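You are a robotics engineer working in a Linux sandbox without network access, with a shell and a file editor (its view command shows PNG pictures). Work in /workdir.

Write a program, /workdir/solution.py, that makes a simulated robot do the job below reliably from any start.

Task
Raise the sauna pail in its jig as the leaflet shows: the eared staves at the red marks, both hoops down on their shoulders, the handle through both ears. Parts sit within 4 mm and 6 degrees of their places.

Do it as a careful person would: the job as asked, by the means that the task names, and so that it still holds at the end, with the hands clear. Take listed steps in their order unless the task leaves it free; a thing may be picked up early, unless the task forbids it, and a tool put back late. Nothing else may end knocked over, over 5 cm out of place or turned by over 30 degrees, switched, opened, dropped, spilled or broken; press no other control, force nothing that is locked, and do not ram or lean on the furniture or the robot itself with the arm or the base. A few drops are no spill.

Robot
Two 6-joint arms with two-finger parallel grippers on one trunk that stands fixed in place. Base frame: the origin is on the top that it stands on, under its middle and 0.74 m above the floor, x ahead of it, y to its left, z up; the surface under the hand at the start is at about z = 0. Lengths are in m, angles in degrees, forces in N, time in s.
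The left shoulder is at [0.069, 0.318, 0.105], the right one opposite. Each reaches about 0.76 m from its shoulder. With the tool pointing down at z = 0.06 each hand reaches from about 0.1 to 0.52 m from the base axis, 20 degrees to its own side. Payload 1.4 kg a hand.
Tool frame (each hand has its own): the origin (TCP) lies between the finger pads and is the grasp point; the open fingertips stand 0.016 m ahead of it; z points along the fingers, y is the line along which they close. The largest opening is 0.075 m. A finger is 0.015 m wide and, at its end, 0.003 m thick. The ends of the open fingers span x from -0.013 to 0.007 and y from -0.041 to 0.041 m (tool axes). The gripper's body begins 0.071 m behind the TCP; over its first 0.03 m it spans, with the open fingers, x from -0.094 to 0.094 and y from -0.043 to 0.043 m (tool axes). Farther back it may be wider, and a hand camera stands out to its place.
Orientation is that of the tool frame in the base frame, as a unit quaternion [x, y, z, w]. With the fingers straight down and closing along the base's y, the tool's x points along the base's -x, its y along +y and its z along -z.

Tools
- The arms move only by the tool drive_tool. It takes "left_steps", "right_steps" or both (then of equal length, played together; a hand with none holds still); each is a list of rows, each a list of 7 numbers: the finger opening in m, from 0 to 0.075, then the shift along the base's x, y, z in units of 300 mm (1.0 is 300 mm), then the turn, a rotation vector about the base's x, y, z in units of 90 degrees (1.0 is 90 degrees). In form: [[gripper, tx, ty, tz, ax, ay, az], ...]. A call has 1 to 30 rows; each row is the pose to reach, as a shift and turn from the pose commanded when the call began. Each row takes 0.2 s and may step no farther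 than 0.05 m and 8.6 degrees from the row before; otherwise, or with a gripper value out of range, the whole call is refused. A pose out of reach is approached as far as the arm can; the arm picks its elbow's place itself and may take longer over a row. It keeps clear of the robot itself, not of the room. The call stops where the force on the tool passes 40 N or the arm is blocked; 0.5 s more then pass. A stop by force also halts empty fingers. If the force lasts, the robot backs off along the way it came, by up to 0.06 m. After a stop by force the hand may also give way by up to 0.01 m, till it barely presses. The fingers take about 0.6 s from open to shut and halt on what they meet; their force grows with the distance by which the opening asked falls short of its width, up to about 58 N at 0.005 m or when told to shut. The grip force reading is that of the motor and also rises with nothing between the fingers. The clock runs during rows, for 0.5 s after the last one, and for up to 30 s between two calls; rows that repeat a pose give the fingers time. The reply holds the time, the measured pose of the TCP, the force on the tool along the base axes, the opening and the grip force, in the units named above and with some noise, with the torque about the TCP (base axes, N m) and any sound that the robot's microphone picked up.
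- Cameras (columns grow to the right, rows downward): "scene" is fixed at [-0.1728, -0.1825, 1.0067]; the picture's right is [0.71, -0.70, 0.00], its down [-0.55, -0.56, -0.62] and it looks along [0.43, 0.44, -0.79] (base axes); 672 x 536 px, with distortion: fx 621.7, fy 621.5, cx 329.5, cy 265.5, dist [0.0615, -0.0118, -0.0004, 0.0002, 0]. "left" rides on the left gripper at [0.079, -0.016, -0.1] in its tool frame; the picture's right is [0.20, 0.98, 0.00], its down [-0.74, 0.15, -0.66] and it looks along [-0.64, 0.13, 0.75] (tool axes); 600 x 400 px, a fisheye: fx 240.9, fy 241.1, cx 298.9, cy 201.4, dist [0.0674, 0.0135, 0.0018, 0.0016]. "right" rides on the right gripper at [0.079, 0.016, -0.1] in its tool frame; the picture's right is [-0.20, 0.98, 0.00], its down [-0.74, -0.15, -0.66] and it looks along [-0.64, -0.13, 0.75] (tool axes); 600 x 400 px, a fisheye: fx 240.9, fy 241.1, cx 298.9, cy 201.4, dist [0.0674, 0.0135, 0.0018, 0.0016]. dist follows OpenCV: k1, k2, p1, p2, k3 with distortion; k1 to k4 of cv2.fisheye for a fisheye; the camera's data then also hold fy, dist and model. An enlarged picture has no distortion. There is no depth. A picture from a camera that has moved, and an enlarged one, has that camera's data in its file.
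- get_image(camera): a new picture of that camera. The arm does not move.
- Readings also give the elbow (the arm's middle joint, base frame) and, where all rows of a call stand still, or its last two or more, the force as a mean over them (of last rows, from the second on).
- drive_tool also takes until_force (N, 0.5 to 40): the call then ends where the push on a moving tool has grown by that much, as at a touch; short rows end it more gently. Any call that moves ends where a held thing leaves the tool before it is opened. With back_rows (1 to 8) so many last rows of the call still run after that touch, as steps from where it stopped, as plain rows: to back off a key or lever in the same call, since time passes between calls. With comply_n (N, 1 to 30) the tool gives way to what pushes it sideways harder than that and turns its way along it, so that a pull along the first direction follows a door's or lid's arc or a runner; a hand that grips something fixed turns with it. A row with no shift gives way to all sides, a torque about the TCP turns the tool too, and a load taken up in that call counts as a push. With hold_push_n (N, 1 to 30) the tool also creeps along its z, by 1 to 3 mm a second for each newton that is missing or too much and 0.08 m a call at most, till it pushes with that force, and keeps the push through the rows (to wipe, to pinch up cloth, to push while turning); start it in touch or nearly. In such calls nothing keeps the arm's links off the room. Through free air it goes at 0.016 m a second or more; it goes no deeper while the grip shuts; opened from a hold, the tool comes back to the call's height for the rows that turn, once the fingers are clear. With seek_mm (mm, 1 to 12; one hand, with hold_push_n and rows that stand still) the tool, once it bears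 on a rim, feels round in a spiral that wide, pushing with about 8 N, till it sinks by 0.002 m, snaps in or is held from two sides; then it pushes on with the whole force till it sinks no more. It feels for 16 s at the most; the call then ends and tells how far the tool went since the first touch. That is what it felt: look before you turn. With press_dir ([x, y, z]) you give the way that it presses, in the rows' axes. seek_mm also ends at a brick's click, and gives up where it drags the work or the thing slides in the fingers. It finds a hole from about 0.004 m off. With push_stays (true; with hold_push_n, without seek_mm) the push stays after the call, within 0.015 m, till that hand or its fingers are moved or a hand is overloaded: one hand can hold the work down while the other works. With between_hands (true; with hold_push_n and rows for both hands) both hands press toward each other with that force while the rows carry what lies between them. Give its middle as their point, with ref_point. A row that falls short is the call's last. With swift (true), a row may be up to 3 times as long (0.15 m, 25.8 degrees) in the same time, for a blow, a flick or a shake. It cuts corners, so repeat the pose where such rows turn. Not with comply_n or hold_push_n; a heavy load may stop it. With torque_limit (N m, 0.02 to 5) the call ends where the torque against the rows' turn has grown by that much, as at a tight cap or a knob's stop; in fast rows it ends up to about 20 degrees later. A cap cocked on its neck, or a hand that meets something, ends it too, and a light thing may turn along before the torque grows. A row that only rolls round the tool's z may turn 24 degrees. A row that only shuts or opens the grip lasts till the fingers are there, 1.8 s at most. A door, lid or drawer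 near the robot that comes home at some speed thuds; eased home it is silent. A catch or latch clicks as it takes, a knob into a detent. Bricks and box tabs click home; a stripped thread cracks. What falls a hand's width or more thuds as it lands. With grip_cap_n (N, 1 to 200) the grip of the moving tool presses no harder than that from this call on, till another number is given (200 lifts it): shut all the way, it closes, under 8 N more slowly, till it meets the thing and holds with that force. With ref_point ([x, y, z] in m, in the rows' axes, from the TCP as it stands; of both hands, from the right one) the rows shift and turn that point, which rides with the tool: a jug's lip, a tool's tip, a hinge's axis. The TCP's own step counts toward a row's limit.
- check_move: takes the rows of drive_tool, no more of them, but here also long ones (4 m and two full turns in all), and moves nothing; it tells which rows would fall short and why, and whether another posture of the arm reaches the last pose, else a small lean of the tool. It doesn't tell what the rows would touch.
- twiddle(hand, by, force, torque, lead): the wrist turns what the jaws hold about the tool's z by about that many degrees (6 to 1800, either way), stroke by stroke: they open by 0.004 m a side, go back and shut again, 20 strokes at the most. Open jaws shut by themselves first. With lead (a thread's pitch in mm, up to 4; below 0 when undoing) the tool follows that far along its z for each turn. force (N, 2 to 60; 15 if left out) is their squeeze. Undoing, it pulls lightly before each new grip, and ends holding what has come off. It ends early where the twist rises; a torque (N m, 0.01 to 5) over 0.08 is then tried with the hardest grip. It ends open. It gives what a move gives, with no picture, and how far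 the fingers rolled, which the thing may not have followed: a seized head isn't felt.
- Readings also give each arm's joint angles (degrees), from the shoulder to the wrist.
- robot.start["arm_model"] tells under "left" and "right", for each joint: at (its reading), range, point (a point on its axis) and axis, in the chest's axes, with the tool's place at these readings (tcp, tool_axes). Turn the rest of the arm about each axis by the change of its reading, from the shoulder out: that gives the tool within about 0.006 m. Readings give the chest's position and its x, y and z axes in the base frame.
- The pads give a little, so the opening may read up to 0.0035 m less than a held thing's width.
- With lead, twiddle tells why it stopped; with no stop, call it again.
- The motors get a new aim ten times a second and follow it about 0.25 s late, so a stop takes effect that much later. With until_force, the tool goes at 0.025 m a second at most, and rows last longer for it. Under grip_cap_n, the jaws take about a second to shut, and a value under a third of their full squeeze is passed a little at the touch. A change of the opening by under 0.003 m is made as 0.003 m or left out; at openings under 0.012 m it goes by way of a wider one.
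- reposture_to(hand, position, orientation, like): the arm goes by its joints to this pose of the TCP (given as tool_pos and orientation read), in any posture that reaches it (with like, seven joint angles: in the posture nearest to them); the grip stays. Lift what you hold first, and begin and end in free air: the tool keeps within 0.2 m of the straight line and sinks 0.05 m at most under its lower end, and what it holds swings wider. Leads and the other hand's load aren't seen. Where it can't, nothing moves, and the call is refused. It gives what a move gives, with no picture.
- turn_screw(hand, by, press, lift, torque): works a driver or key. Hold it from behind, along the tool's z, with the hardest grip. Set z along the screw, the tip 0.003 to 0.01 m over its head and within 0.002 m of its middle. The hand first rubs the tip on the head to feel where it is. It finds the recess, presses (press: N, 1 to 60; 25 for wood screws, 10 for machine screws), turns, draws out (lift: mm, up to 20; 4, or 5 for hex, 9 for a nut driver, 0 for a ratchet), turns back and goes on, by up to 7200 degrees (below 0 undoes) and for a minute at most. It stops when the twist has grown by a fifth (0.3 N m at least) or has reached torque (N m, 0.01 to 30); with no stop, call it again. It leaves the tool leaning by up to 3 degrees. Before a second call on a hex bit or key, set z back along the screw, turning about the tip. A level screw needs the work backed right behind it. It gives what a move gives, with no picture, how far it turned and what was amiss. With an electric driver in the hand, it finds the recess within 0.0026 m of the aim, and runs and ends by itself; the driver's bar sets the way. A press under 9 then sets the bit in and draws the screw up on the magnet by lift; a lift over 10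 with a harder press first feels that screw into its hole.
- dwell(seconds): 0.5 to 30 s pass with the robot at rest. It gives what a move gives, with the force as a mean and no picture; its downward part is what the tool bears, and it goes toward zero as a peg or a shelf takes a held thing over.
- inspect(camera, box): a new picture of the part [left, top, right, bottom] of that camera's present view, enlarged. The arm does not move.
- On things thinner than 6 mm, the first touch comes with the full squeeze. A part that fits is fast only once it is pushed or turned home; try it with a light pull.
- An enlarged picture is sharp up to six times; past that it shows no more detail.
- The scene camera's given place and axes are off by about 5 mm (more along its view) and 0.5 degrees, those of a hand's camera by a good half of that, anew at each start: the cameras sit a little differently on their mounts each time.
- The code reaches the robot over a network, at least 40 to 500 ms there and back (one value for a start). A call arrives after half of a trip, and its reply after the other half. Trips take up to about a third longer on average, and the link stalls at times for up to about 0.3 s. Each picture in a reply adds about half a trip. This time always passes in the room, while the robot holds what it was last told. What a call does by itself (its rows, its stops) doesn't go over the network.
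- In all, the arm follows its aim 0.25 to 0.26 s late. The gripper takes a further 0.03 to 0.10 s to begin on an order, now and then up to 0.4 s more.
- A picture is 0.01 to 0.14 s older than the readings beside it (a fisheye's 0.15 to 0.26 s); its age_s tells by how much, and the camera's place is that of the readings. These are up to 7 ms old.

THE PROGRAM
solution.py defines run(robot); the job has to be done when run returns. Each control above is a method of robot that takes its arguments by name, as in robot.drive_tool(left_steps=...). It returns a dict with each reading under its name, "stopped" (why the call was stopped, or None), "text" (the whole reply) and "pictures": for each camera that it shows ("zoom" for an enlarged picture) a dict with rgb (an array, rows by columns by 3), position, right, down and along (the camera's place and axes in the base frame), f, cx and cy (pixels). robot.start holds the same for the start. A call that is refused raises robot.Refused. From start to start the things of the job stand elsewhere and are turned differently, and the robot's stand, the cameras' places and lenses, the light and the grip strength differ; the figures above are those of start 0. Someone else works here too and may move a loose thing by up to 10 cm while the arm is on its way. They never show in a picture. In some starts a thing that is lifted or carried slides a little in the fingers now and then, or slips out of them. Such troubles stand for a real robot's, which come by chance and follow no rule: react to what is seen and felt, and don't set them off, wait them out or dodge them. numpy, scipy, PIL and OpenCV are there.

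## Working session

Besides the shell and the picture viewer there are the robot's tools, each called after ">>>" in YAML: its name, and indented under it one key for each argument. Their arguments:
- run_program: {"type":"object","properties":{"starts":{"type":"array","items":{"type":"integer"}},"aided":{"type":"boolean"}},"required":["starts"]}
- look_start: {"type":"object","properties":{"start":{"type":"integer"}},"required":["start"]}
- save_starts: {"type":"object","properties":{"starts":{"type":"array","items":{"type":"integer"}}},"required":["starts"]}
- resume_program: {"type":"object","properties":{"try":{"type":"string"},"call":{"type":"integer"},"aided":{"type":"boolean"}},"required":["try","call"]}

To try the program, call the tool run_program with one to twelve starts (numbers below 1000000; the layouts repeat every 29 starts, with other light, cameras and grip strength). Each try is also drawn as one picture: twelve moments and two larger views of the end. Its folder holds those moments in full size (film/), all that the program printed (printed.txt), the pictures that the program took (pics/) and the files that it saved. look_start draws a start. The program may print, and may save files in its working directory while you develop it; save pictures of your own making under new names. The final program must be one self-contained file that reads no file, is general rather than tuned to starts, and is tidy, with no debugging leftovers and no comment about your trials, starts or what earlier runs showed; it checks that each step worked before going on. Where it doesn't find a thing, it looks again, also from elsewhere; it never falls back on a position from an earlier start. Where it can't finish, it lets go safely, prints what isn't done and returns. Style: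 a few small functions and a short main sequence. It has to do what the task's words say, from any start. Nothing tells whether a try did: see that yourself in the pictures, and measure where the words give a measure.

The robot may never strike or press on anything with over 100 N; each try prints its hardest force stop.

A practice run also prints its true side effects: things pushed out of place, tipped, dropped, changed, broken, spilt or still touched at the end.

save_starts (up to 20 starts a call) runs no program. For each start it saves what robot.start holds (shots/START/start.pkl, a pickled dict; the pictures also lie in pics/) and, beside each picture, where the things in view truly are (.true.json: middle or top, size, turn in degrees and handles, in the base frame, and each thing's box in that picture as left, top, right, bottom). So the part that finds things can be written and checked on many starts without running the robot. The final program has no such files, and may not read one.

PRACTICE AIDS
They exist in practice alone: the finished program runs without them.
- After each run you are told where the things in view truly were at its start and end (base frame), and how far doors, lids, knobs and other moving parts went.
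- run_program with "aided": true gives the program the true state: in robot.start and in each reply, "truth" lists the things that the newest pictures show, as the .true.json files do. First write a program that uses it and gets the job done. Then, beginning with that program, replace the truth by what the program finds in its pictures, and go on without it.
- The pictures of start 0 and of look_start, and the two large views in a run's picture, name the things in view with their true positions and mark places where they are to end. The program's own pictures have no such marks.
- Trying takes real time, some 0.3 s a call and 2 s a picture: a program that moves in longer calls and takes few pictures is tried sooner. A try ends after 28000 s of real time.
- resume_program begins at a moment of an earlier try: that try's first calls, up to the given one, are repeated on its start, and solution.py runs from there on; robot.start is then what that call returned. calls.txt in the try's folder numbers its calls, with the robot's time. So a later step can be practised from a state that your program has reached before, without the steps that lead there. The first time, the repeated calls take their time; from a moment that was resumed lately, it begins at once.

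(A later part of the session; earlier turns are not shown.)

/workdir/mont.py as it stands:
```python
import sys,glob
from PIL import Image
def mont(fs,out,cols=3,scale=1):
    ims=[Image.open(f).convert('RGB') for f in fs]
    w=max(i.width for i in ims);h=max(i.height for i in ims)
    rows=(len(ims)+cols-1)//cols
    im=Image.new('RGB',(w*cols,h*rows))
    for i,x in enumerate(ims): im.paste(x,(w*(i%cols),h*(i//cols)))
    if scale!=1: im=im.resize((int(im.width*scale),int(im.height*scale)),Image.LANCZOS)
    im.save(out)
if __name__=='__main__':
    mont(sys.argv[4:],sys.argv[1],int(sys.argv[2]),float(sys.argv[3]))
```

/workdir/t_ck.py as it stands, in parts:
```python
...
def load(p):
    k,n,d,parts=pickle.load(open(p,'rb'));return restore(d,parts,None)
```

```bash
cd /workdir; cat > t_servo.py <<'EOF'
import pickle,sys,numpy as np
np.set_printoptions(precision=2,suppress=True,linewidth=230,sign=' ')
S=pickle.load(open(sys.argv[1]+'/servo.pkl','rb'))
for d in S[int(sys.argv[2]):int(sys.argv[3])]:
    print(d['n'],len(d['path']),'want',d['path'][-1]-d['q0'],'went',d['m']-d['m0'],'lag',d['aims'][-1]-d['m'])
EOF
python3 t_servo.py runs/021_start10 0 60; grep -n "glide\|^at\|held" runs/021_start10/printed.txt | head -24
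```

```text
429 49 want [-41.53  56.37 -72.32  17.13 -26.59 -27.35] went [-41.62  55.29 -71.8   16.39 -26.69 -27.  ] lag [-0.56  1.33 -1.73  1.22 -0.81 -0.87]
432 48 want [103.31 -20.87  25.36  -3.11   1.79 -24.88] went [103.55 -20.28  25.08  -4.53   1.78 -25.  ] lag [ 0.58 -1.32  1.44 -0.9   0.93 -0.55]
436 33 want [  4.45  -7.31  58.35 -57.6   12.98  36.09] went [  4.81  -7.72  58.92 -58.48  12.9   36.2 ] lag [ 0.44 -0.53  0.73 -1.11  1.01  0.85]
438 1 want [-0.14  0.12 -0.59  0.91  0.17  0.06] went [-0.96  0.08 -0.93  0.99  0.18  0.31] lag [-0.09  0.61 -1.14  0.75  0.92  0.6 ]
439 4 want [ 0.56  2.47  3.44 -5.48  0.02 -0.21] went [ 0.95  2.37  4.11 -6.82  0.02 -0.3 ] lag [ 0.41  0.68  0.38 -0.48  0.15 -0.61]
440 1 want [ 0.    0.   -0.48  1.04  0.13  0.  ] went [-0.38 -0.06 -0.31  0.52 -0.   -0.1 ] lag [ 0.28 -0.03 -1.47  1.36  1.06  0.21]
441 1 want [ 0.    0.    0.    0.34  0.    0.  ] went [ 0.06 -0.04  0.05  0.11 -0.04  0.11] lag [ 0.14 -0.04 -0.34  1.22  0.07  0.  ]
445 6 want [-0.07 -3.47 -4.76  8.2  -0.04 -0.06] went [-0.2  -3.22 -4.8   9.11 -0.1  -0.1 ] lag [-0.02 -1.01 -1.34  0.2  -0.13 -0.07]
448 46 want [-64.71 -18.81 -34.73  59.83  12.39  17.3 ] went [-64.54 -18.44 -34.44  60.11  12.31  17.39] lag [-0.53  0.3   0.51 -1.85 -0.81 -0.7 ]
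450 1 want [-0.01 -0.45  1.01 -0.75  0.05 -0.01] went [ 0.27 -1.18  0.8  -0.21  0.42 -0.  ] lag [-0.32 -0.2   0.86 -2.2   0.76 -0.18]
451 1 want [-0.02  0.23  1.2  -1.29 -0.19 -0.02] went [-0.06  0.73  1.62 -1.41 -0.13 -0.09] lag [-0.47  0.01  0.34 -1.79 -1.   -0.28]
452 1 want [-0.03 -0.88  0.57 -0.63 -0.07  0.06] went [-0.22 -1.14  0.79 -0.97 -0.28  0.19] lag [-0.45 -0.42  0.33 -1.51 -0.72  0.7 ]
453 1 want [-0.03 -0.24  0.77 -0.4   0.19 -0.08] went [-0.49 -0.2   0.77 -0.73  0.1  -0.8 ] lag [ 0.02 -0.56  0.44 -1.36  1.1  -0.  ]
454 1 want [ 0.   -0.07  0.    0.   -0.39 -0.3 ] went [ 0.09 -0.28  0.11 -0.11 -0.79 -0.8 ] lag [ 0.18 -0.33 -0.58 -0.17 -0.44  0.1 ]
455 1 want [ 0.    0.11  0.    0.    0.35  0.45] went [-0.05  0.49  0.01  0.02  0.56  0.11] lag [ 0.23 -0.08 -0.47 -0.3   0.88  1.14]
456 1 want [ 0.   -0.31  0.    0.   -0.06  0.42] went [-0.05 -0.16  0.02 -0.02 -0.46  0.29] lag [ 0.28 -0.65 -0.49 -0.27 -0.36  1.08]
457 1 want [ 0.   -0.2   0.    0.    0.25  0.2 ] went [-0.01 -0.53 -0.01  0.02  0.11 -0.  ] lag [ 0.28 -0.23 -0.45 -0.3   1.18  1.18]
458 1 want [ 0.    0.31  0.    0.    0.17  0.21] went [ 0.1  0.3 -0.   0.   0.2  0.5] lag [ 0.17  0.15 -0.46 -0.29  1.07  0.79]
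460 1 want [ 0.05 -0.27  0.83 -0.5   0.06  0.07] went [ 0.53 -0.1   0.69 -0.41  0.37  0.31] lag [ 0.17 -0.61  0.57 -1.62  0.72  0.7 ]
461 1 want [-0.23 -0.47  0.95 -0.6  -0.25 -0.17] went [-0.28 -0.19  0.73 -0.48 -0.02 -0.1 ] lag [-0.46 -0.79  0.72 -1.69 -0.85 -0.33]
462 1 want [-0.18 -0.57  1.03 -0.62 -0.17 -0.04] went [-0.23 -0.7   1.17 -0.72 -0.17 -0.3 ] lag [-0.3  -0.5   0.47 -1.53 -0.74 -0.01]
463 1 want [ 0.08 -0.12  0.66 -0.39 -0.02  0.26] went [ 0.3  -0.11  0.79 -0.4  -0.5   0.5 ] lag [ 0.38 -0.58  0.41 -1.57  0.12  0.68]
464 1 want [ 0.13 -0.28  0.68 -0.49  0.5  -0.07] went [ 0.   -0.18  0.32 -0.4   0.29 -0.3 ] lag [ 0.47 -0.67  0.83 -1.67  1.22  0.01]
465 1 want [ 0.17 -0.34  1.15 -0.59  0.4   0.19] went [ 0.02 -0.4   1.09 -0.41  0.38  0.11] lag [ 0.56 -0.57  0.72 -1.8   1.08  0.94]
466 1 want [ 0.2  -0.18  0.85 -0.67  0.09  0.19] went [ 0.46 -0.3   1.   -0.6   0.44  0.29] lag [ 0.22 -0.48  0.54 -1.78  0.72  0.78]
467 1 want [-0.21 -0.13  0.64 -0.57 -0.28  0.03] went [-0.14 -0.32  1.   -0.68 -0.05  0.51] lag [-0.68 -0.34  0.25 -1.64 -1.02  0.32]
468 1 want [-0.16 -0.05  0.43 -0.4  -0.19 -0.41] went [-0.25 -0.07  0.32 -0.51 -0.46 -0.41] lag [-0.48 -0.42  0.54 -1.58 -0.62 -0.16]
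469 1 want [-0.02 -0.2   0.88 -0.37  0.21 -0.04] went [ 0.18 -0.02  0.88 -0.3   0.52  0.1 ] lag [-0.37 -0.61  0.49 -1.7   0.72 -0.23]
471 1 want [-0.   -0.27  0.8  -0.56 -0.02 -0.01] went [ 0.03 -0.52  0.97 -0.7  -0.02  0.  ] lag [-0.17 -0.26  0.31 -1.53 -0.46  0.09]
472 1 want [-0.01 -0.01  0.62 -0.42 -0.02 -0.02] went [-0.24 -0.06  0.94 -0.62 -0.27 -0.1 ] lag [-0.08 -0.14  0.09 -1.4  -0.43 -0.02]
473 1 want [ 0.01 -0.21  0.47 -0.35  0.11  0.04] went [ 0.35 -0.2   0.42 -0.38  0.15  0.11] lag [-0.05 -0.4   0.3  -1.47  0.9   0.59]
474 1 want [-0.05 -0.27  0.84 -0.52  0.01 -0.05] went [-0.52 -0.36  0.65 -0.57  0.03 -0.31] lag [-0.27 -0.3   0.45 -1.44  0.26  0.08]
475 1 want [ 0.17 -0.15  0.96 -0.51 -0.02  0.22] went [ 0.31  0.04  0.71 -0.44 -0.11  0.01] lag [ 0.51 -0.53  0.61 -1.54 -0.49  0.86]
476 1 want [ 0.16 -0.42  1.02 -0.63  0.02  0.21] went [-0.03 -0.12  0.99 -0.79  0.03 -0.01] lag [ 0.62 -0.75  0.51 -1.34  0.7   0.96]
477 1 want [ 0.16 -0.55  0.8  -0.4  -0.01  0.21] went [ 0.04 -0.32  0.89 -0.59 -0.04  0.01] lag [ 0.65 -0.83  0.4  -1.23 -0.08  1.06]
478 1 want [ 0.14 -0.47  0.67 -0.37 -0.01  0.19] went [ 0.27 -0.46  0.61 -0.34  0.02  0.1 ] lag [ 0.45 -0.72  0.52 -1.35 -0.09  1.05]
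479 1 want [-0.14 -0.25  0.84 -0.58 -0.04  0.11] went [-0.41 -0.68  0.95 -0.68 -0.1  -0.  ] lag [-0.4  -0.29  0.37 -1.24 -0.68  1.1 ]
480 1 want [-0.04  0.2   0.65 -0.46 -0.01  0.1 ] went [-0.37  0.27  0.46 -0.29 -0.02  0.  ] lag [-0.05  0.11  0.61 -1.46 -0.02  1.14]
481 1 want [ 0.33 -0.23  0.94 -0.72  0.01  0.09] went [ 0.42 -0.2   0.58 -0.22 -0.01  0.1 ] lag [ 0.73 -0.59  0.87 -1.87  0.43  1.08]
482 1 want [ 0.21 -0.29  1.1  -1.06  0.    0.01] went [ 0.47 -0.39  1.32 -0.99  0.02  0.2 ] lag [ 0.36 -0.45  0.48 -1.69  0.23  0.54]
483 1 want [-0.27 -0.12  0.53 -0.64 -0.03 -0.17] went [-0.6  -0.43  0.59 -0.67 -0.3  -0.3 ] lag [-0.19 -0.19  0.53 -1.62 -0.43 -0.  ]
484 1 want [ 0.    0.26  0.    0.    0.23  0.  ] went [ 0.3   0.34 -0.05  0.1   0.49  0.1 ] lag [-0.    0.09 -0.35 -0.44  0.7   0.46]
486 1 want [-0.01 -0.16  0.65 -0.51 -0.02 -0.01] went [ 0.08 -0.05  0.64 -0.29  0.02 -0.01] lag [-0.19 -0.51  0.57 -1.89 -0.57  0.29]
487 1 want [-0.1  -0.28  0.66 -0.76 -0.07 -0.02] went [-0.07 -0.18  0.7  -0.72 -0.03  0.01] lag [-0.53 -0.55  0.53 -1.8  -0.74  0.09]
488 1 want [-0.1  -0.29  0.61 -0.55 -0.08 -0.04] went [-0.11 -0.24  0.75 -0.63 -0.    0.  ] lag [-0.48 -0.53  0.4  -1.7  -0.79 -0.1 ]
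489 1 want [-0.11 -0.21  0.5  -0.43 -0.1  -0.06] went [-0.21 -0.31  0.49 -0.5  -0.39 -0.1 ] lag [-0.33 -0.4   0.48 -1.67 -0.46 -0.03]
490 1 want [-0.04 -0.05  0.65 -0.44  0.14 -0.  ] went [ 0.04 -0.16  0.67 -0.35  0.28  0.1 ] lag [-0.39 -0.34  0.46 -1.79  0.76  0.44]
494 6 want [ 0.01  2.08 -7.84  5.77  0.    0.01] went [-0.13  1.93 -8.34  6.11  0.03  0.1 ] lag [ 0.08  0.3  -0.86  0.62  0.02  0.37]
24:held [ -69.3  -349.48   28.02    0.4     1.12   60.01] [ 0.98  0.44 -0.59 -0.76 -0.41  0.58]
29:at [ -1.    -1.07 218.66  -0.33   0.72  -0.1 ] [-0.1 -1.1  1. ]
30:      glide [-3.33  0.19  2.59  0.26 -0.3   0.11] [-0.3 -1.   1.1]
31:      glide [ 0.32  0.39 -4.1  -0.02  0.78 -0.02] [ 1.  -0.7  0.1]
32:      glide [ 0.83 -0.43  0.32 -0.08 -0.37 -0.04] [ 0.7 -1.7  0.8]
33:      glide [ 0.25  1.53  0.09  0.16  0.04 -0.12] [ 0.7 -1.8  0.8]
38:at [  0.28  -0.13 208.68  -0.21  -0.28  -0.33] [-0.8 -0.5 -1.4]
39:      glide [0.54 0.03 0.01 0.15 0.09 0.06] [0.5 0.9 1.7]
40:      glide [ 0.66 -0.01 -0.04  0.12  0.19 -0.03] [ 0.9 -0.4  1.4]
41:      glide [-0.45  0.32 -0.32  0.15  0.03 -0.09] [ 0.6 -1.2  0.3]
42:      glide [ 0.19 -1.22 -0.77 -0.45  0.   -0.03] [0.5 1.  0.1]
43:      glide [ 0.5  -0.63  1.58 -0.21 -0.15 -0.14] [ 1.2 -0.6  0.6]
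44:      glide [-0.95  0.35  0.07  0.01  0.12  0.04] [-0.2  1.1  0.7]
45:      glide [-0.79 -0.01 -0.65  0.26  0.14 -0.06] [ 0.9  1.1 -0.3]
46:      glide [-0.04  0.06 -0.92  0.05 -0.15  0.29] [0.9 0.5 1.1]
47:      glide [ 1.02 -0.62  1.2  -0.11 -0.34 -0.06] [ 1.  -1.4 -0.2]
48:      glide [-0.    0.57 -0.75  0.07  0.21  0.15] [ 1.4 -0.2  0.6]
52:at [ -0.11   0.57 179.23   0.09   0.28   0.15] [ 1.4 -0.2  0.6]
53:      glide [-0.15 -0.03  0.22  0.04 -0.22  0.01] [ 1.  -0.2  0.6]
54:      glide [-0.   -0.39 -1.42 -0.1   0.07 -0.08] [ 1.2 -1.4  0. ]
55:      glide [ 0.38 -0.19  0.39 -0.02 -0.09 -0.03] [1.2 0.2 1.1]
56:      glide [ 0.08  0.79  1.49  0.14 -0.19  0.  ] [ 0.8 -2.1  0.4]
57:      glide [ 0.13  0.57  0.53  0.04  0.12 -0.03] [1.8 0.3 1.2]
58:      glide [ 0.64  0.76 -0.86  0.04  0.24 -0.01] [-0.1  0.6  0.4]
```

```bash
cd /workdir; python3 - <<'EOF'
import pickle,glob,json,numpy as np
for d in sorted(glob.glob('shots/*'),key=lambda s:int(s.split('/')[1])):
    s=pickle.load(open(d+'/start.pkl','rb'));T={}
    for f in glob.glob(d+'/pics/*.true.json'):
        for t in json.load(open(f))['things']: T[(t['name'],tuple(t['centre']))]=t
    o=[(t['name'],t['centre'],t['foot_top_z'][1]) for t in T.values() if not any(k in t['name'] for k in('stave','hoop','pail'))]
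    h=[(t['centre'],t['yaw']) for t in T.values() if t['name']=='pail handle']
    print(d[6:],s['right_tool_pos'],np.round(s['right_joint angles']).astype(int).tolist(),np.round(s['pictures']['scene']['position'],2),h,max(o,key=lambda x:x[2]) if o else '')
EOF
python3 mont.py v/a.png 4 0.72 $(for s in 0 2 3 5 6 7 8 9 10 11 12 14; do ls shots/$s/pics/*scene.png; done)
```

```text
0 [0.3984, -0.2947, 0.1222] [0, 26, 0, 74, 82, 90, 1] [-0.17 -0.18  1.01] [([0.44, 0.025, 0.027], -90.0)] ('new leather', [0.3, -0.365, 0.008], 0.016)
2 [0.3981, -0.2952, 0.1221] [0, 26, 0, 74, 82, 89, 1] [-0.02  0.42  1.17] [([0.44, 0.025, 0.027], -90.0)] ('new leather', [0.3, -0.365, 0.008], 0.016)
3 [0.3982, -0.2951, 0.1224] [0, 26, 0, 74, 82, 89, 1] [-0.13  0.23  1.54] [([0.44, 0.025, 0.027], -90.0)] ('new leather', [0.3, -0.365, 0.008], 0.016)
5 [0.398, -0.2956, 0.1223] [0, 26, 0, 74, 82, 90, 1] [-0.11 -0.53  0.72] [([0.44, 0.025, 0.027], -90.0)] ('new leather', [0.3, -0.365, 0.008], 0.016)
6 [0.3982, -0.2949, 0.1219] [0, 26, 0, 74, 82, 89, 1] [-0.01  0.44  1.18] [([0.44, 0.025, 0.027], -90.0)] ('new leather', [0.3, -0.365, 0.008], 0.016)
7 [0.3986, -0.2951, 0.1225] [0, 26, 0, 74, 82, 89, 1] [-0.4  -0.72  0.96] [([0.44, 0.025, 0.027], -90.0)] ('new leather', [0.3, -0.365, 0.008], 0.016)
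8 [0.3979, -0.2947, 0.1222] [0, 26, 0, 74, 82, 89, 1] [-0.15 -0.37  0.83] [([0.44, 0.025, 0.027], -90.0)] ('new leather', [0.3, -0.365, 0.008], 0.016)
9 [0.3979, -0.2949, 0.1222] [0, 26, 0, 74, 82, 89, 1] [-0.04 -0.21  1.47] [([0.44, 0.025, 0.027], -90.0)] ('new leather', [0.3, -0.365, 0.008], 0.016)
10 [0.3985, -0.2949, 0.1223] [0, 26, 0, 74, 82, 89, 1] [0.06 0.33 1.2 ] [([0.44, 0.025, 0.027], -90.0)] ('new leather', [0.3, -0.365, 0.008], 0.016)
11 [0.3975, -0.2953, 0.1224] [0, 26, 0, 74, 82, 90, 1] [-0.13 -0.47  0.84] [([0.44, 0.025, 0.027], -90.0)] ('new leather', [0.3, -0.365, 0.008], 0.016)
12 [0.3981, -0.2951, 0.122] [1, 26, 0, 74, 82, 90, 0] [0.01 0.16 1.19] [([0.44, 0.025, 0.027], -90.0)] ('leaflet', [0.632, 0.312, 0.133], 0.265)
14 [0.3986, -0.2949, 0.1217] [0, 26, 0, 74, 82, 89, 1] [0.03 0.17 1.21] [([0.44, 0.025, 0.027], -90.0)] ('new leather', [0.3, -0.365, 0.008], 0.016)
15 [0.3978, -0.295, 0.1226] [0, 26, 0, 74, 82, 89, 1] [0.02 0.46 1.18] [([0.44, 0.025, 0.027], -90.0)] ('new leather', [0.3, -0.365, 0.008], 0.016)
16 [0.3978, -0.2948, 0.1222] [0, 26, 0, 74, 82, 89, 1] [0.02 0.46 1.22] [([0.44, 0.025, 0.027], -90.0)] ('new leather', [0.3, -0.365, 0.008], 0.016)
18 [0.3985, -0.2955, 0.1223] [0, 26, 0, 74, 82, 89, 1] [-0.01  0.01  1.15] [([0.44, 0.025, 0.027], -90.0)] ('new leather', [0.3, -0.365, 0.008], 0.016)
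20 [0.3974, -0.2946, 0.1223] [1, 26, 0, 74, 82, 89, 1] [-0.06  0.25  1.18] [([0.44, 0.025, 0.027], -90.0)] ('new leather', [0.3, -0.365, 0.008], 0.016)
21 [0.398, -0.2946, 0.1222] [0, 26, 0, 74, 82, 90, 1] [-0.01  0.    1.2 ] [([0.44, 0.025, 0.027], -90.0)] ('new leather', [0.3, -0.365, 0.008], 0.016)
22 [0.3983, -0.2954, 0.1215] [0, 26, 0, 74, 82, 89, 0] [-0.15  0.35  1.53] [([0.44, 0.025, 0.027], -90.0)] ('new leather', [0.3, -0.365, 0.008], 0.016)
23 [0.3983, -0.295, 0.1218] [0, 26, 0, 74, 82, 90, 1] [0.   0.16 1.2 ] [([0.44, 0.025, 0.027], -90.0)] ('new leather', [0.3, -0.365, 0.008], 0.016)
24 [0.398, -0.2952, 0.1218] [0, 26, 0, 74, 82, 90, 1] [-0.09 -0.53  0.84] [([0.44, 0.025, 0.027], -90.0)] ('new leather', [0.3, -0.365, 0.008], 0.016)
25 [0.3982, -0.2951, 0.1222] [0, 26, 0, 74, 82, 90, 1] [0.01 0.38 1.18] [([0.44, 0.025, 0.027], -90.0)] ('new leather', [0.3, -0.365, 0.008], 0.016)
26 [0.3974, -0.2955, 0.1223] [0, 26, 0, 74, 82, 90, 1] [-0.14 -0.88  1.51] [([0.44, 0.025, 0.027], -90.0)] ('new leather', [0.3, -0.365, 0.008], 0.016)
28 [0.3979, -0.2945, 0.1222] [0, 26, 0, 74, 82, 89, 1] [-0.14 -0.23  0.98] [([0.44, 0.025, 0.027], -90.0)] ('new leather', [0.3, -0.365, 0.008], 0.016)
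30 [0.398, -0.2951, 0.1221] [0, 26, 0, 74, 82, 90, 1] [-0.02  0.5   1.2 ] [([0.44, 0.025, 0.027], -90.0)] ('new leather', [0.3, -0.365, 0.008], 0.016)
33 [0.3981, -0.2951, 0.122] [0, 26, 0, 74, 82, 89, 1] [0.04 0.37 1.21] [([0.44, 0.025, 0.027], -90.0)] ('new leather', [0.3, -0.365, 0.008], 0.016)
42 [0.3972, -0.2949, 0.1219] [0, 26, 0, 74, 82, 89, 1] [0.01 0.43 1.16] [([0.44, 0.025, 0.027], -90.0)] ('new leather', [0.3, -0.365, 0.008], 0.016)
```

View /workdir/v/a.png

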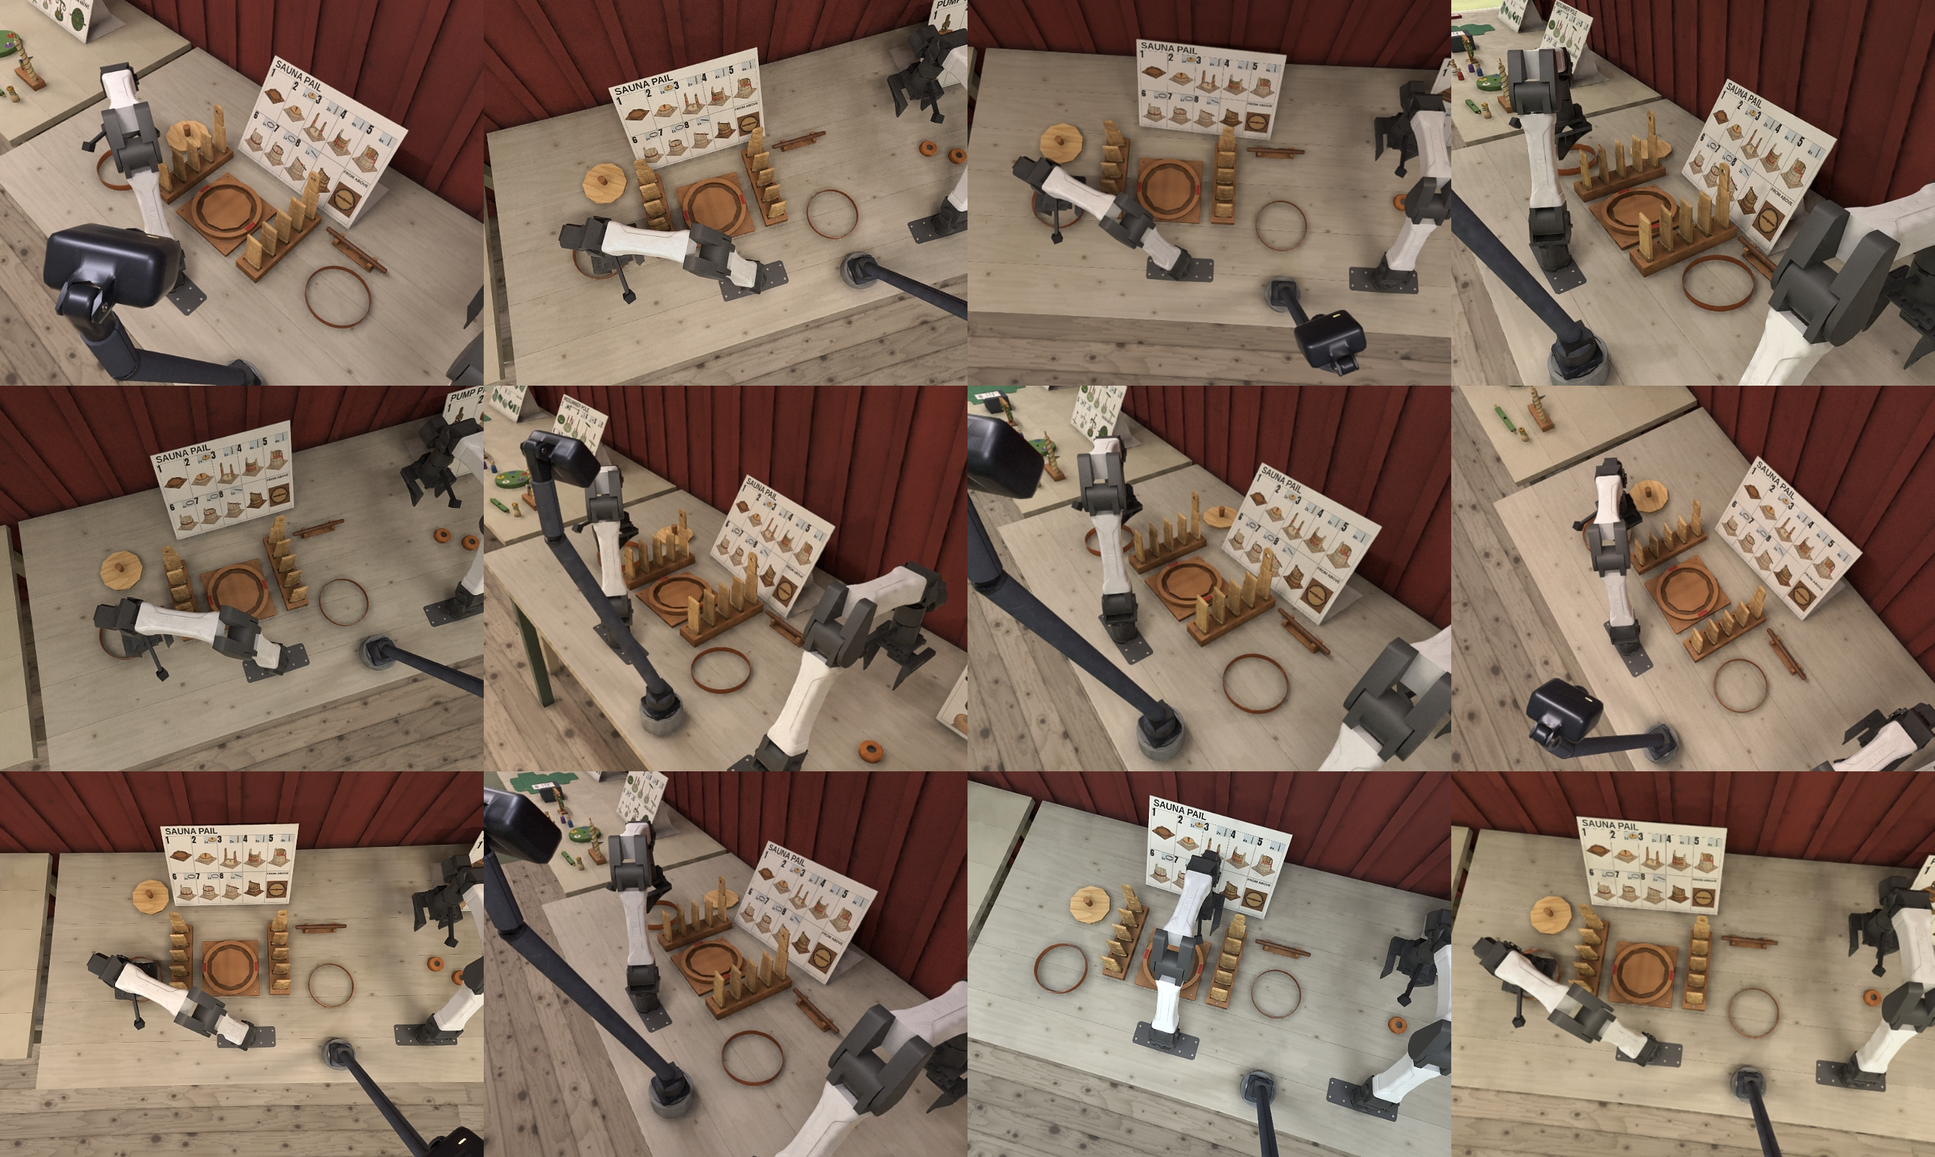

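```bash
cd /workdir; ls; ls src runs; cat build.sh; cat cfg.json; wc -l src/*; cat src/a_geo.py src/b_models.py
```

```text
AB.pkl
__pycache__
ana1.py
ana2.py
ana3.py
b_all.py
b_jig.py
b_parts.py
b_stave.py
ba0.pkl
ba0.py
ba1.pkl
ba1.py
ba2.py
build.sh
bundle.py
cams.pkl
cfg.json
dev.py
fing.py
fing2.py
geo0.py
kin.py
mont.py
ov.sh
pail.py
pics
runs
scenecams.pkl
shots
solution.py
src
start0
t1.py
t2.py
t_ck.py
t_g4.py
t_gam.py
t_grasp.py
t_grasp2.py
t_grasp3.py
t_hand.py
t_hoop.py
t_leaf.py
t_leaf2.py
t_off.py
t_scene.py
t_servo.py
v
vis0.py
x_metro.py
runs:
003_start10
004_start10
005_start5
006_start10
007_start10
007_start2
008_start10
009_start10
010_start10
011_start10
012_start10
013_start10
014_start10
015_start10
016_start10
017_start10
018_start10
019_start10
020_start10
021_start10

src:
a_geo.py
b_models.py
c_vision.py
d_arm.py
e_cell.py
f_find.py
g_job.py
z_dev.py
#!/bin/sh
cd /workdir; cat src/[a-y]_*.py > pail.py; cat pail.py src/z_dev.py > solution.py
[ -n "$1" ] && echo "$1" > cfg.json; python3 -m py_compile solution.py
{"keep":1,"resume":"/workdir/runs/019_start10/ck13.pkl"}
  133 src/a_geo.py
   88 src/b_models.py
  142 src/c_vision.py
  188 src/d_arm.py
  106 src/e_cell.py
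   56 src/f_find.py
  130 src/g_job.py
   96 src/z_dev.py
  939 total
"""Raise the sauna pail in its jig with the left arm.

Lengths are in mm and angles in degrees. Poses are 4x4 matrices in the jig's frame: the origin
lies under the jig's middle and the red marks lie on the y axis. Models of the parts are fitted
to the edges in the hand camera's pictures; the same fits keep the arm's own errors calibrated.
"""
import functools
import itertools

import cv2
import numpy as np
from numpy.linalg import inv, norm
from scipy.ndimage import gaussian_filter1d
from scipy.spatial import ConvexHull

RNG = np.random.default_rng(0)


class Trouble(Exception):
    """A step that could not be done."""


# ---------------------------------------------------------------- poses

def frame(x=0, y=0, z=0, rx=0, ry=0, rz=0):
    """The pose with this position and rotation vector."""
    pose = np.eye(4)
    pose[:3, :3] = cv2.Rodrigues(np.radians([rx, ry, rz]))[0]
    pose[:3, 3] = x, y, z
    return pose


def offset(a, b):
    """The shift and the rotation vector that lead from pose b to pose a."""
    turn = cv2.Rodrigues(a[:3, :3] @ b[:3, :3].T)[0].ravel()
    return np.r_[a[:3, 3] - b[:3, 3], np.degrees(turn)]


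def moved(pose, step):
    """The pose after a shift and a turn about its own origin, both in the outer axes."""
    result = frame(0, 0, 0, *step[3:]) @ pose
    result[:3, 3] = pose[:3, 3] + step[:3]
    return result


def raised(pose, height):
    return frame(z=height) @ pose


def apply(pose, points):
    return points @ pose[:3, :3].T + pose[:3, 3]


def unit(vectors):
    return vectors / (norm(vectors, axis=-1, keepdims=True) + 1e-12)


# ---------------------------------------------------------------- shapes

def trace(points, closed=True, radius=0, spacing=4):
    """Samples along a polyline, as rows of position, direction and radius (for a rod's outline)."""
    points = np.array(points, float)
    ends = np.roll(points, -1, axis=0) if closed else points[1:]
    rows = []
    for a, b in zip(points, ends):
        count = int(norm(b - a) / spacing) + 1
        rows += [[*(a + (b - a) * (i + 0.5) / count), *unit(b - a), radius] for i in range(count)]
    return np.array(rows)


def arc(radius, z, count=120, start=0, end=360):
    angles = np.radians(np.linspace(start, end, count, endpoint=end - start < 360))
    return np.c_[radius * np.cos(angles), radius * np.sin(angles), np.full(count, z)]


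def circle(radius, z):
    return trace(arc(radius, z, max(24, int(radius * 1.6))))


def decagon(apothem, z):
    return arc(apothem / np.cos(np.radians(18)), z, 10)


def rectangle(x0, x1, y0, y1, z):
    return np.array([(x0, y0, z), (x1, y0, z), (x1, y1, z), (x0, y1, z)], float)


def box(x0, x1, y0, y1, z0, z1):
    return rectangle(x0, x1, y0, y1, z0), rectangle(x0, x1, y0, y1, z1)


def ring(inner, outer, z0, z1):
    """A ring as a list of convex blocks."""
    return [[np.r_[arc(inner + 0.4, z, 2, a, a + 15), arc(outer, z, 2, a + 15, a)] for z in (z0, z1)]
            for a in range(0, 360, 15)]


class Part:
    """A rigid thing: convex blocks (each a lower and an upper outline) and the edges that show."""

    def __init__(self, name, blocks, edges=(), pose=np.eye(4)):
        self.name, self.pose = name, pose
        self.edges = np.vstack([np.zeros((0, 7)), *edges])
        hulls = [np.unique(ConvexHull(np.vstack(b)).equations.round(4), axis=0) for b in blocks]
        self.planes = np.array([np.resize(h, (max(map(len, hulls)), 4)) for h in hulls])
        lines = [line for block in blocks for line in (*block, *zip(*block))]
        wire = np.vstack([np.r_[trace(line, len(line) > 2)[:, :3], line] for line in lines])
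        self.wire = wire[np.unique((wire / 2.5).round(), axis=0, return_index=True)[1]]
        self.middle, self.half = (wire.max(0) + wire.min(0)) / 2, np.ptp(wire, axis=0) / 2

    def distance(self, points, limit):
        """The least distance of these points (in the part's frame) from the part, up to a limit."""
        near = points[(abs(points - self.middle) < self.half + limit).all(1)]
        if not len(near):
            return limit
        return min(limit, (self.planes[..., :3] @ near.T + self.planes[..., 3:]).max(1).min())

    def hides(self, eye, points):
        """Which of the points (in the part's frame) the part hides from the eye."""
        height = self.planes[..., :3] @ eye[:, None] + self.planes[..., 3:] + 0.3
        slope = self.planes[..., :3] @ (points - eye).T + 1e-9
        entry = np.where(slope < 0, -height / slope, 0).max(1)
        leave = np.where(slope > 0, -height / slope, 1).min(1)
        return ((entry > 0) & (entry < np.minimum(leave, 1))).any(0)


def gap(a, pose_a, b, pose_b, limit):
    """The clearance between two parts, up to a limit."""
    a_in_b = inv(pose_b) @ pose_a
    if (abs(apply(a_in_b, a.middle) - b.middle) > b.half + abs(a_in_b[:3, :3]) @ a.half + limit).any():
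        return limit
    return min(b.distance(apply(a_in_b, a.wire), limit), a.distance(apply(inv(a_in_b), b.wire), limit))


# ---------------------------------------------------------------- the kit and the hand

FLOOR, PLATFORM, RIM = 12, 22, 28          # the jig's groove floor, middle and ring
INSIDE, STAVE_TOP, HOLE = 66, 125, 168.5   # a stave's inner face, top and ear hole
SLOTS = [(x, y) for y in (170, -170) for x in (-74, -22, 30, 82, 134)]
MOUNT = frame(79, -16.4, -100.8)
MOUNT[:3, :3] = [[0.2037, -0.7380, -0.6433], [0.9790, 0.1535, 0.1339], [0, -0.6571, 0.7538]]


def make_jig():
    blocks = [box(-99.9, 99.9, -99.9, 99.9, 0, FLOOR - 0.6), (decagon(65.6, 0), decagon(65.6, PLATFORM)),
              *ring(82.5, 96, 0, RIM)]
    edges = [trace(blocks[0][1]), trace(blocks[1][1]), circle(96, RIM), circle(83.55, RIM)]
    edges += [trace(rectangle(-16, 16, 84.5 * s, 94.65 * s, RIM)) for s in (1, -1)]
    for y in (170, -170):
        blocks.append(box(-98, 158, y - 35, y + 35, 0, RIM))
        edges.append(trace(blocks[-1][1]))
    edges += [trace(rectangle(x - 8.3, x + 8.3, y - 26.3, y + 26.3, RIM)) for x, y in SLOTS]
    return Part("jig", blocks, edges)


def make_leaflet():
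    face = [(0, -210, 0), (0, 210, 0), (140, 210, 270), (140, -210, 270)]
    tent = rectangle(0, 200, -210, 210, 0), rectangle(140, 144, -210, 210, 270)
    return Part("leaflet", [tent], [trace(face)])


def make_stave(eared, pose):
    """The origin is the middle of the foot's inner edge; x points out of the pail."""
    def outline(radius, z, inner=INSIDE):
        flat = [(inner, 0.321 * inner, z), (inner, -0.321 * inner, z)]
        return np.r_[arc(radius, z, 7, -17.83, 17.83), flat] - (INSIDE, 0, 0)
    steps = [(80.8, 2, 32), (77.7, 32, 92), (74.2, 92, 122.5)]
    blocks = [(outline(r, z0), outline(r, z1)) for r, z0, z1 in steps]
    blocks += [(outline(78.8, 0, INSIDE + 2), blocks[0][0]), (blocks[2][1], outline(72, STAVE_TOP))]
    edges = [trace(cut[:7], False) for block in blocks[:3] for cut in block]
    edges += [trace([low[i], high[i]], False) for low, high in blocks[:3] for i in (0, 6, 7, 8)]
    edges += [trace(blocks[0][0][7:], False), trace(blocks[4][1])]
    edges += [trace(cut[side], False, spacing=1) for cut in (blocks[3][0], blocks[4][1]) for side in ([6, 7], [8, 0])]
    if eared:
        head = [(0, -16, STAVE_TOP), *[(0, y, 174 + z) for z, y, _ in arc(16, 0, 11, -90, 90)], (0, 16, STAVE_TOP)]
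        blocks.append((np.array(head), np.add(head, (7, 0, 0))))
        edges += [trace(face[side], False) for face in blocks[-1] for side in (slice(2), slice(-2, None))]
        edges += [trace([(x, y, HOLE + z) for y, z, _ in arc(7.65, 0, 24)]) for x in (0, 7)]
    return Part("eared stave" if eared else "plain stave", blocks, edges, pose)


def make_bottom():
    blocks = [(decagon(65.6, 0), decagon(65.6, 11.5)), (arc(11.2, 11.5, 12), arc(11.2, 48.5, 12))]
    edges = [trace(blocks[0][0]), trace(blocks[0][1])]
    edges += [trace([(0, 0, 13), (0, 0, 46)], False, r, spacing=2) for r in (10.7, -10.7)]
    return Part("bottom", blocks, edges)


def make_hoop(name, inner, height):
    edges = [circle(r, z) for r in (inner, inner + 1.8) for z in (0, height)]
    hoop = Part(name, ring(inner, inner + 1.8, 0, height), edges)
    hoop.inner, hoop.height = inner, height
    return hoop


def make_handle():
    """The origin is the rod's middle; it runs along y."""
    def end(y, radius):
        return arc(radius, y, 16)[:, [0, 2, 1]]
    edges = [trace([(0, -88, 0), (0, 88, 0)], False, r) for r in (7, -7)]
    edges += [trace(end(y, 5.1)) for y in (-90, 90)]
    return Part("handle", [(end(-90, 7), end(90, 7))], edges)


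@functools.cache
def make_hand(opening):
    """The gripper and its camera in the tool's frame."""
    profile = [(16, -8, 5, 3), (1, -21, 5, 5.2), (-14, -33, 5, 8.6), (-26, -50, 5, 13.4),
               (-40, -94, 6, 19.5), (-65, -96, 8, 22)]
    blocks = [box(-96, 8, -43, 43, -101, -65), box(-80, -8, -36, 36, -200, -101),
              box(66, 106, -36, 4, -124, -81), box(-15, 70, -26, -6, -135, -108)]
    edges = []
    for side in (1, -1):
        y = opening / 2
        cuts = [rectangle(x0, x1, side * y, side * (y + thick), z) for z, x0, x1, thick in profile]
        blocks += zip(cuts, cuts[1:])
        outer = [(4.45, 4.59, 13), (4.51, 6.56, 2), (4.46, 8.79, -10), (4.84, 14.63, -25), (4.94, 21.95, -43)]
        inner = [(-13.58, 1.62, 12), (-21.49, 1.62, 3), (-27.32, 1.62, -6), (-33.44, 1.62, -15)]
        edges += [trace(np.add(line, (0, y, 0)) * (1, side, 1), False) for line in (outer, inner)]
    return Part("hand", blocks, edges)
```

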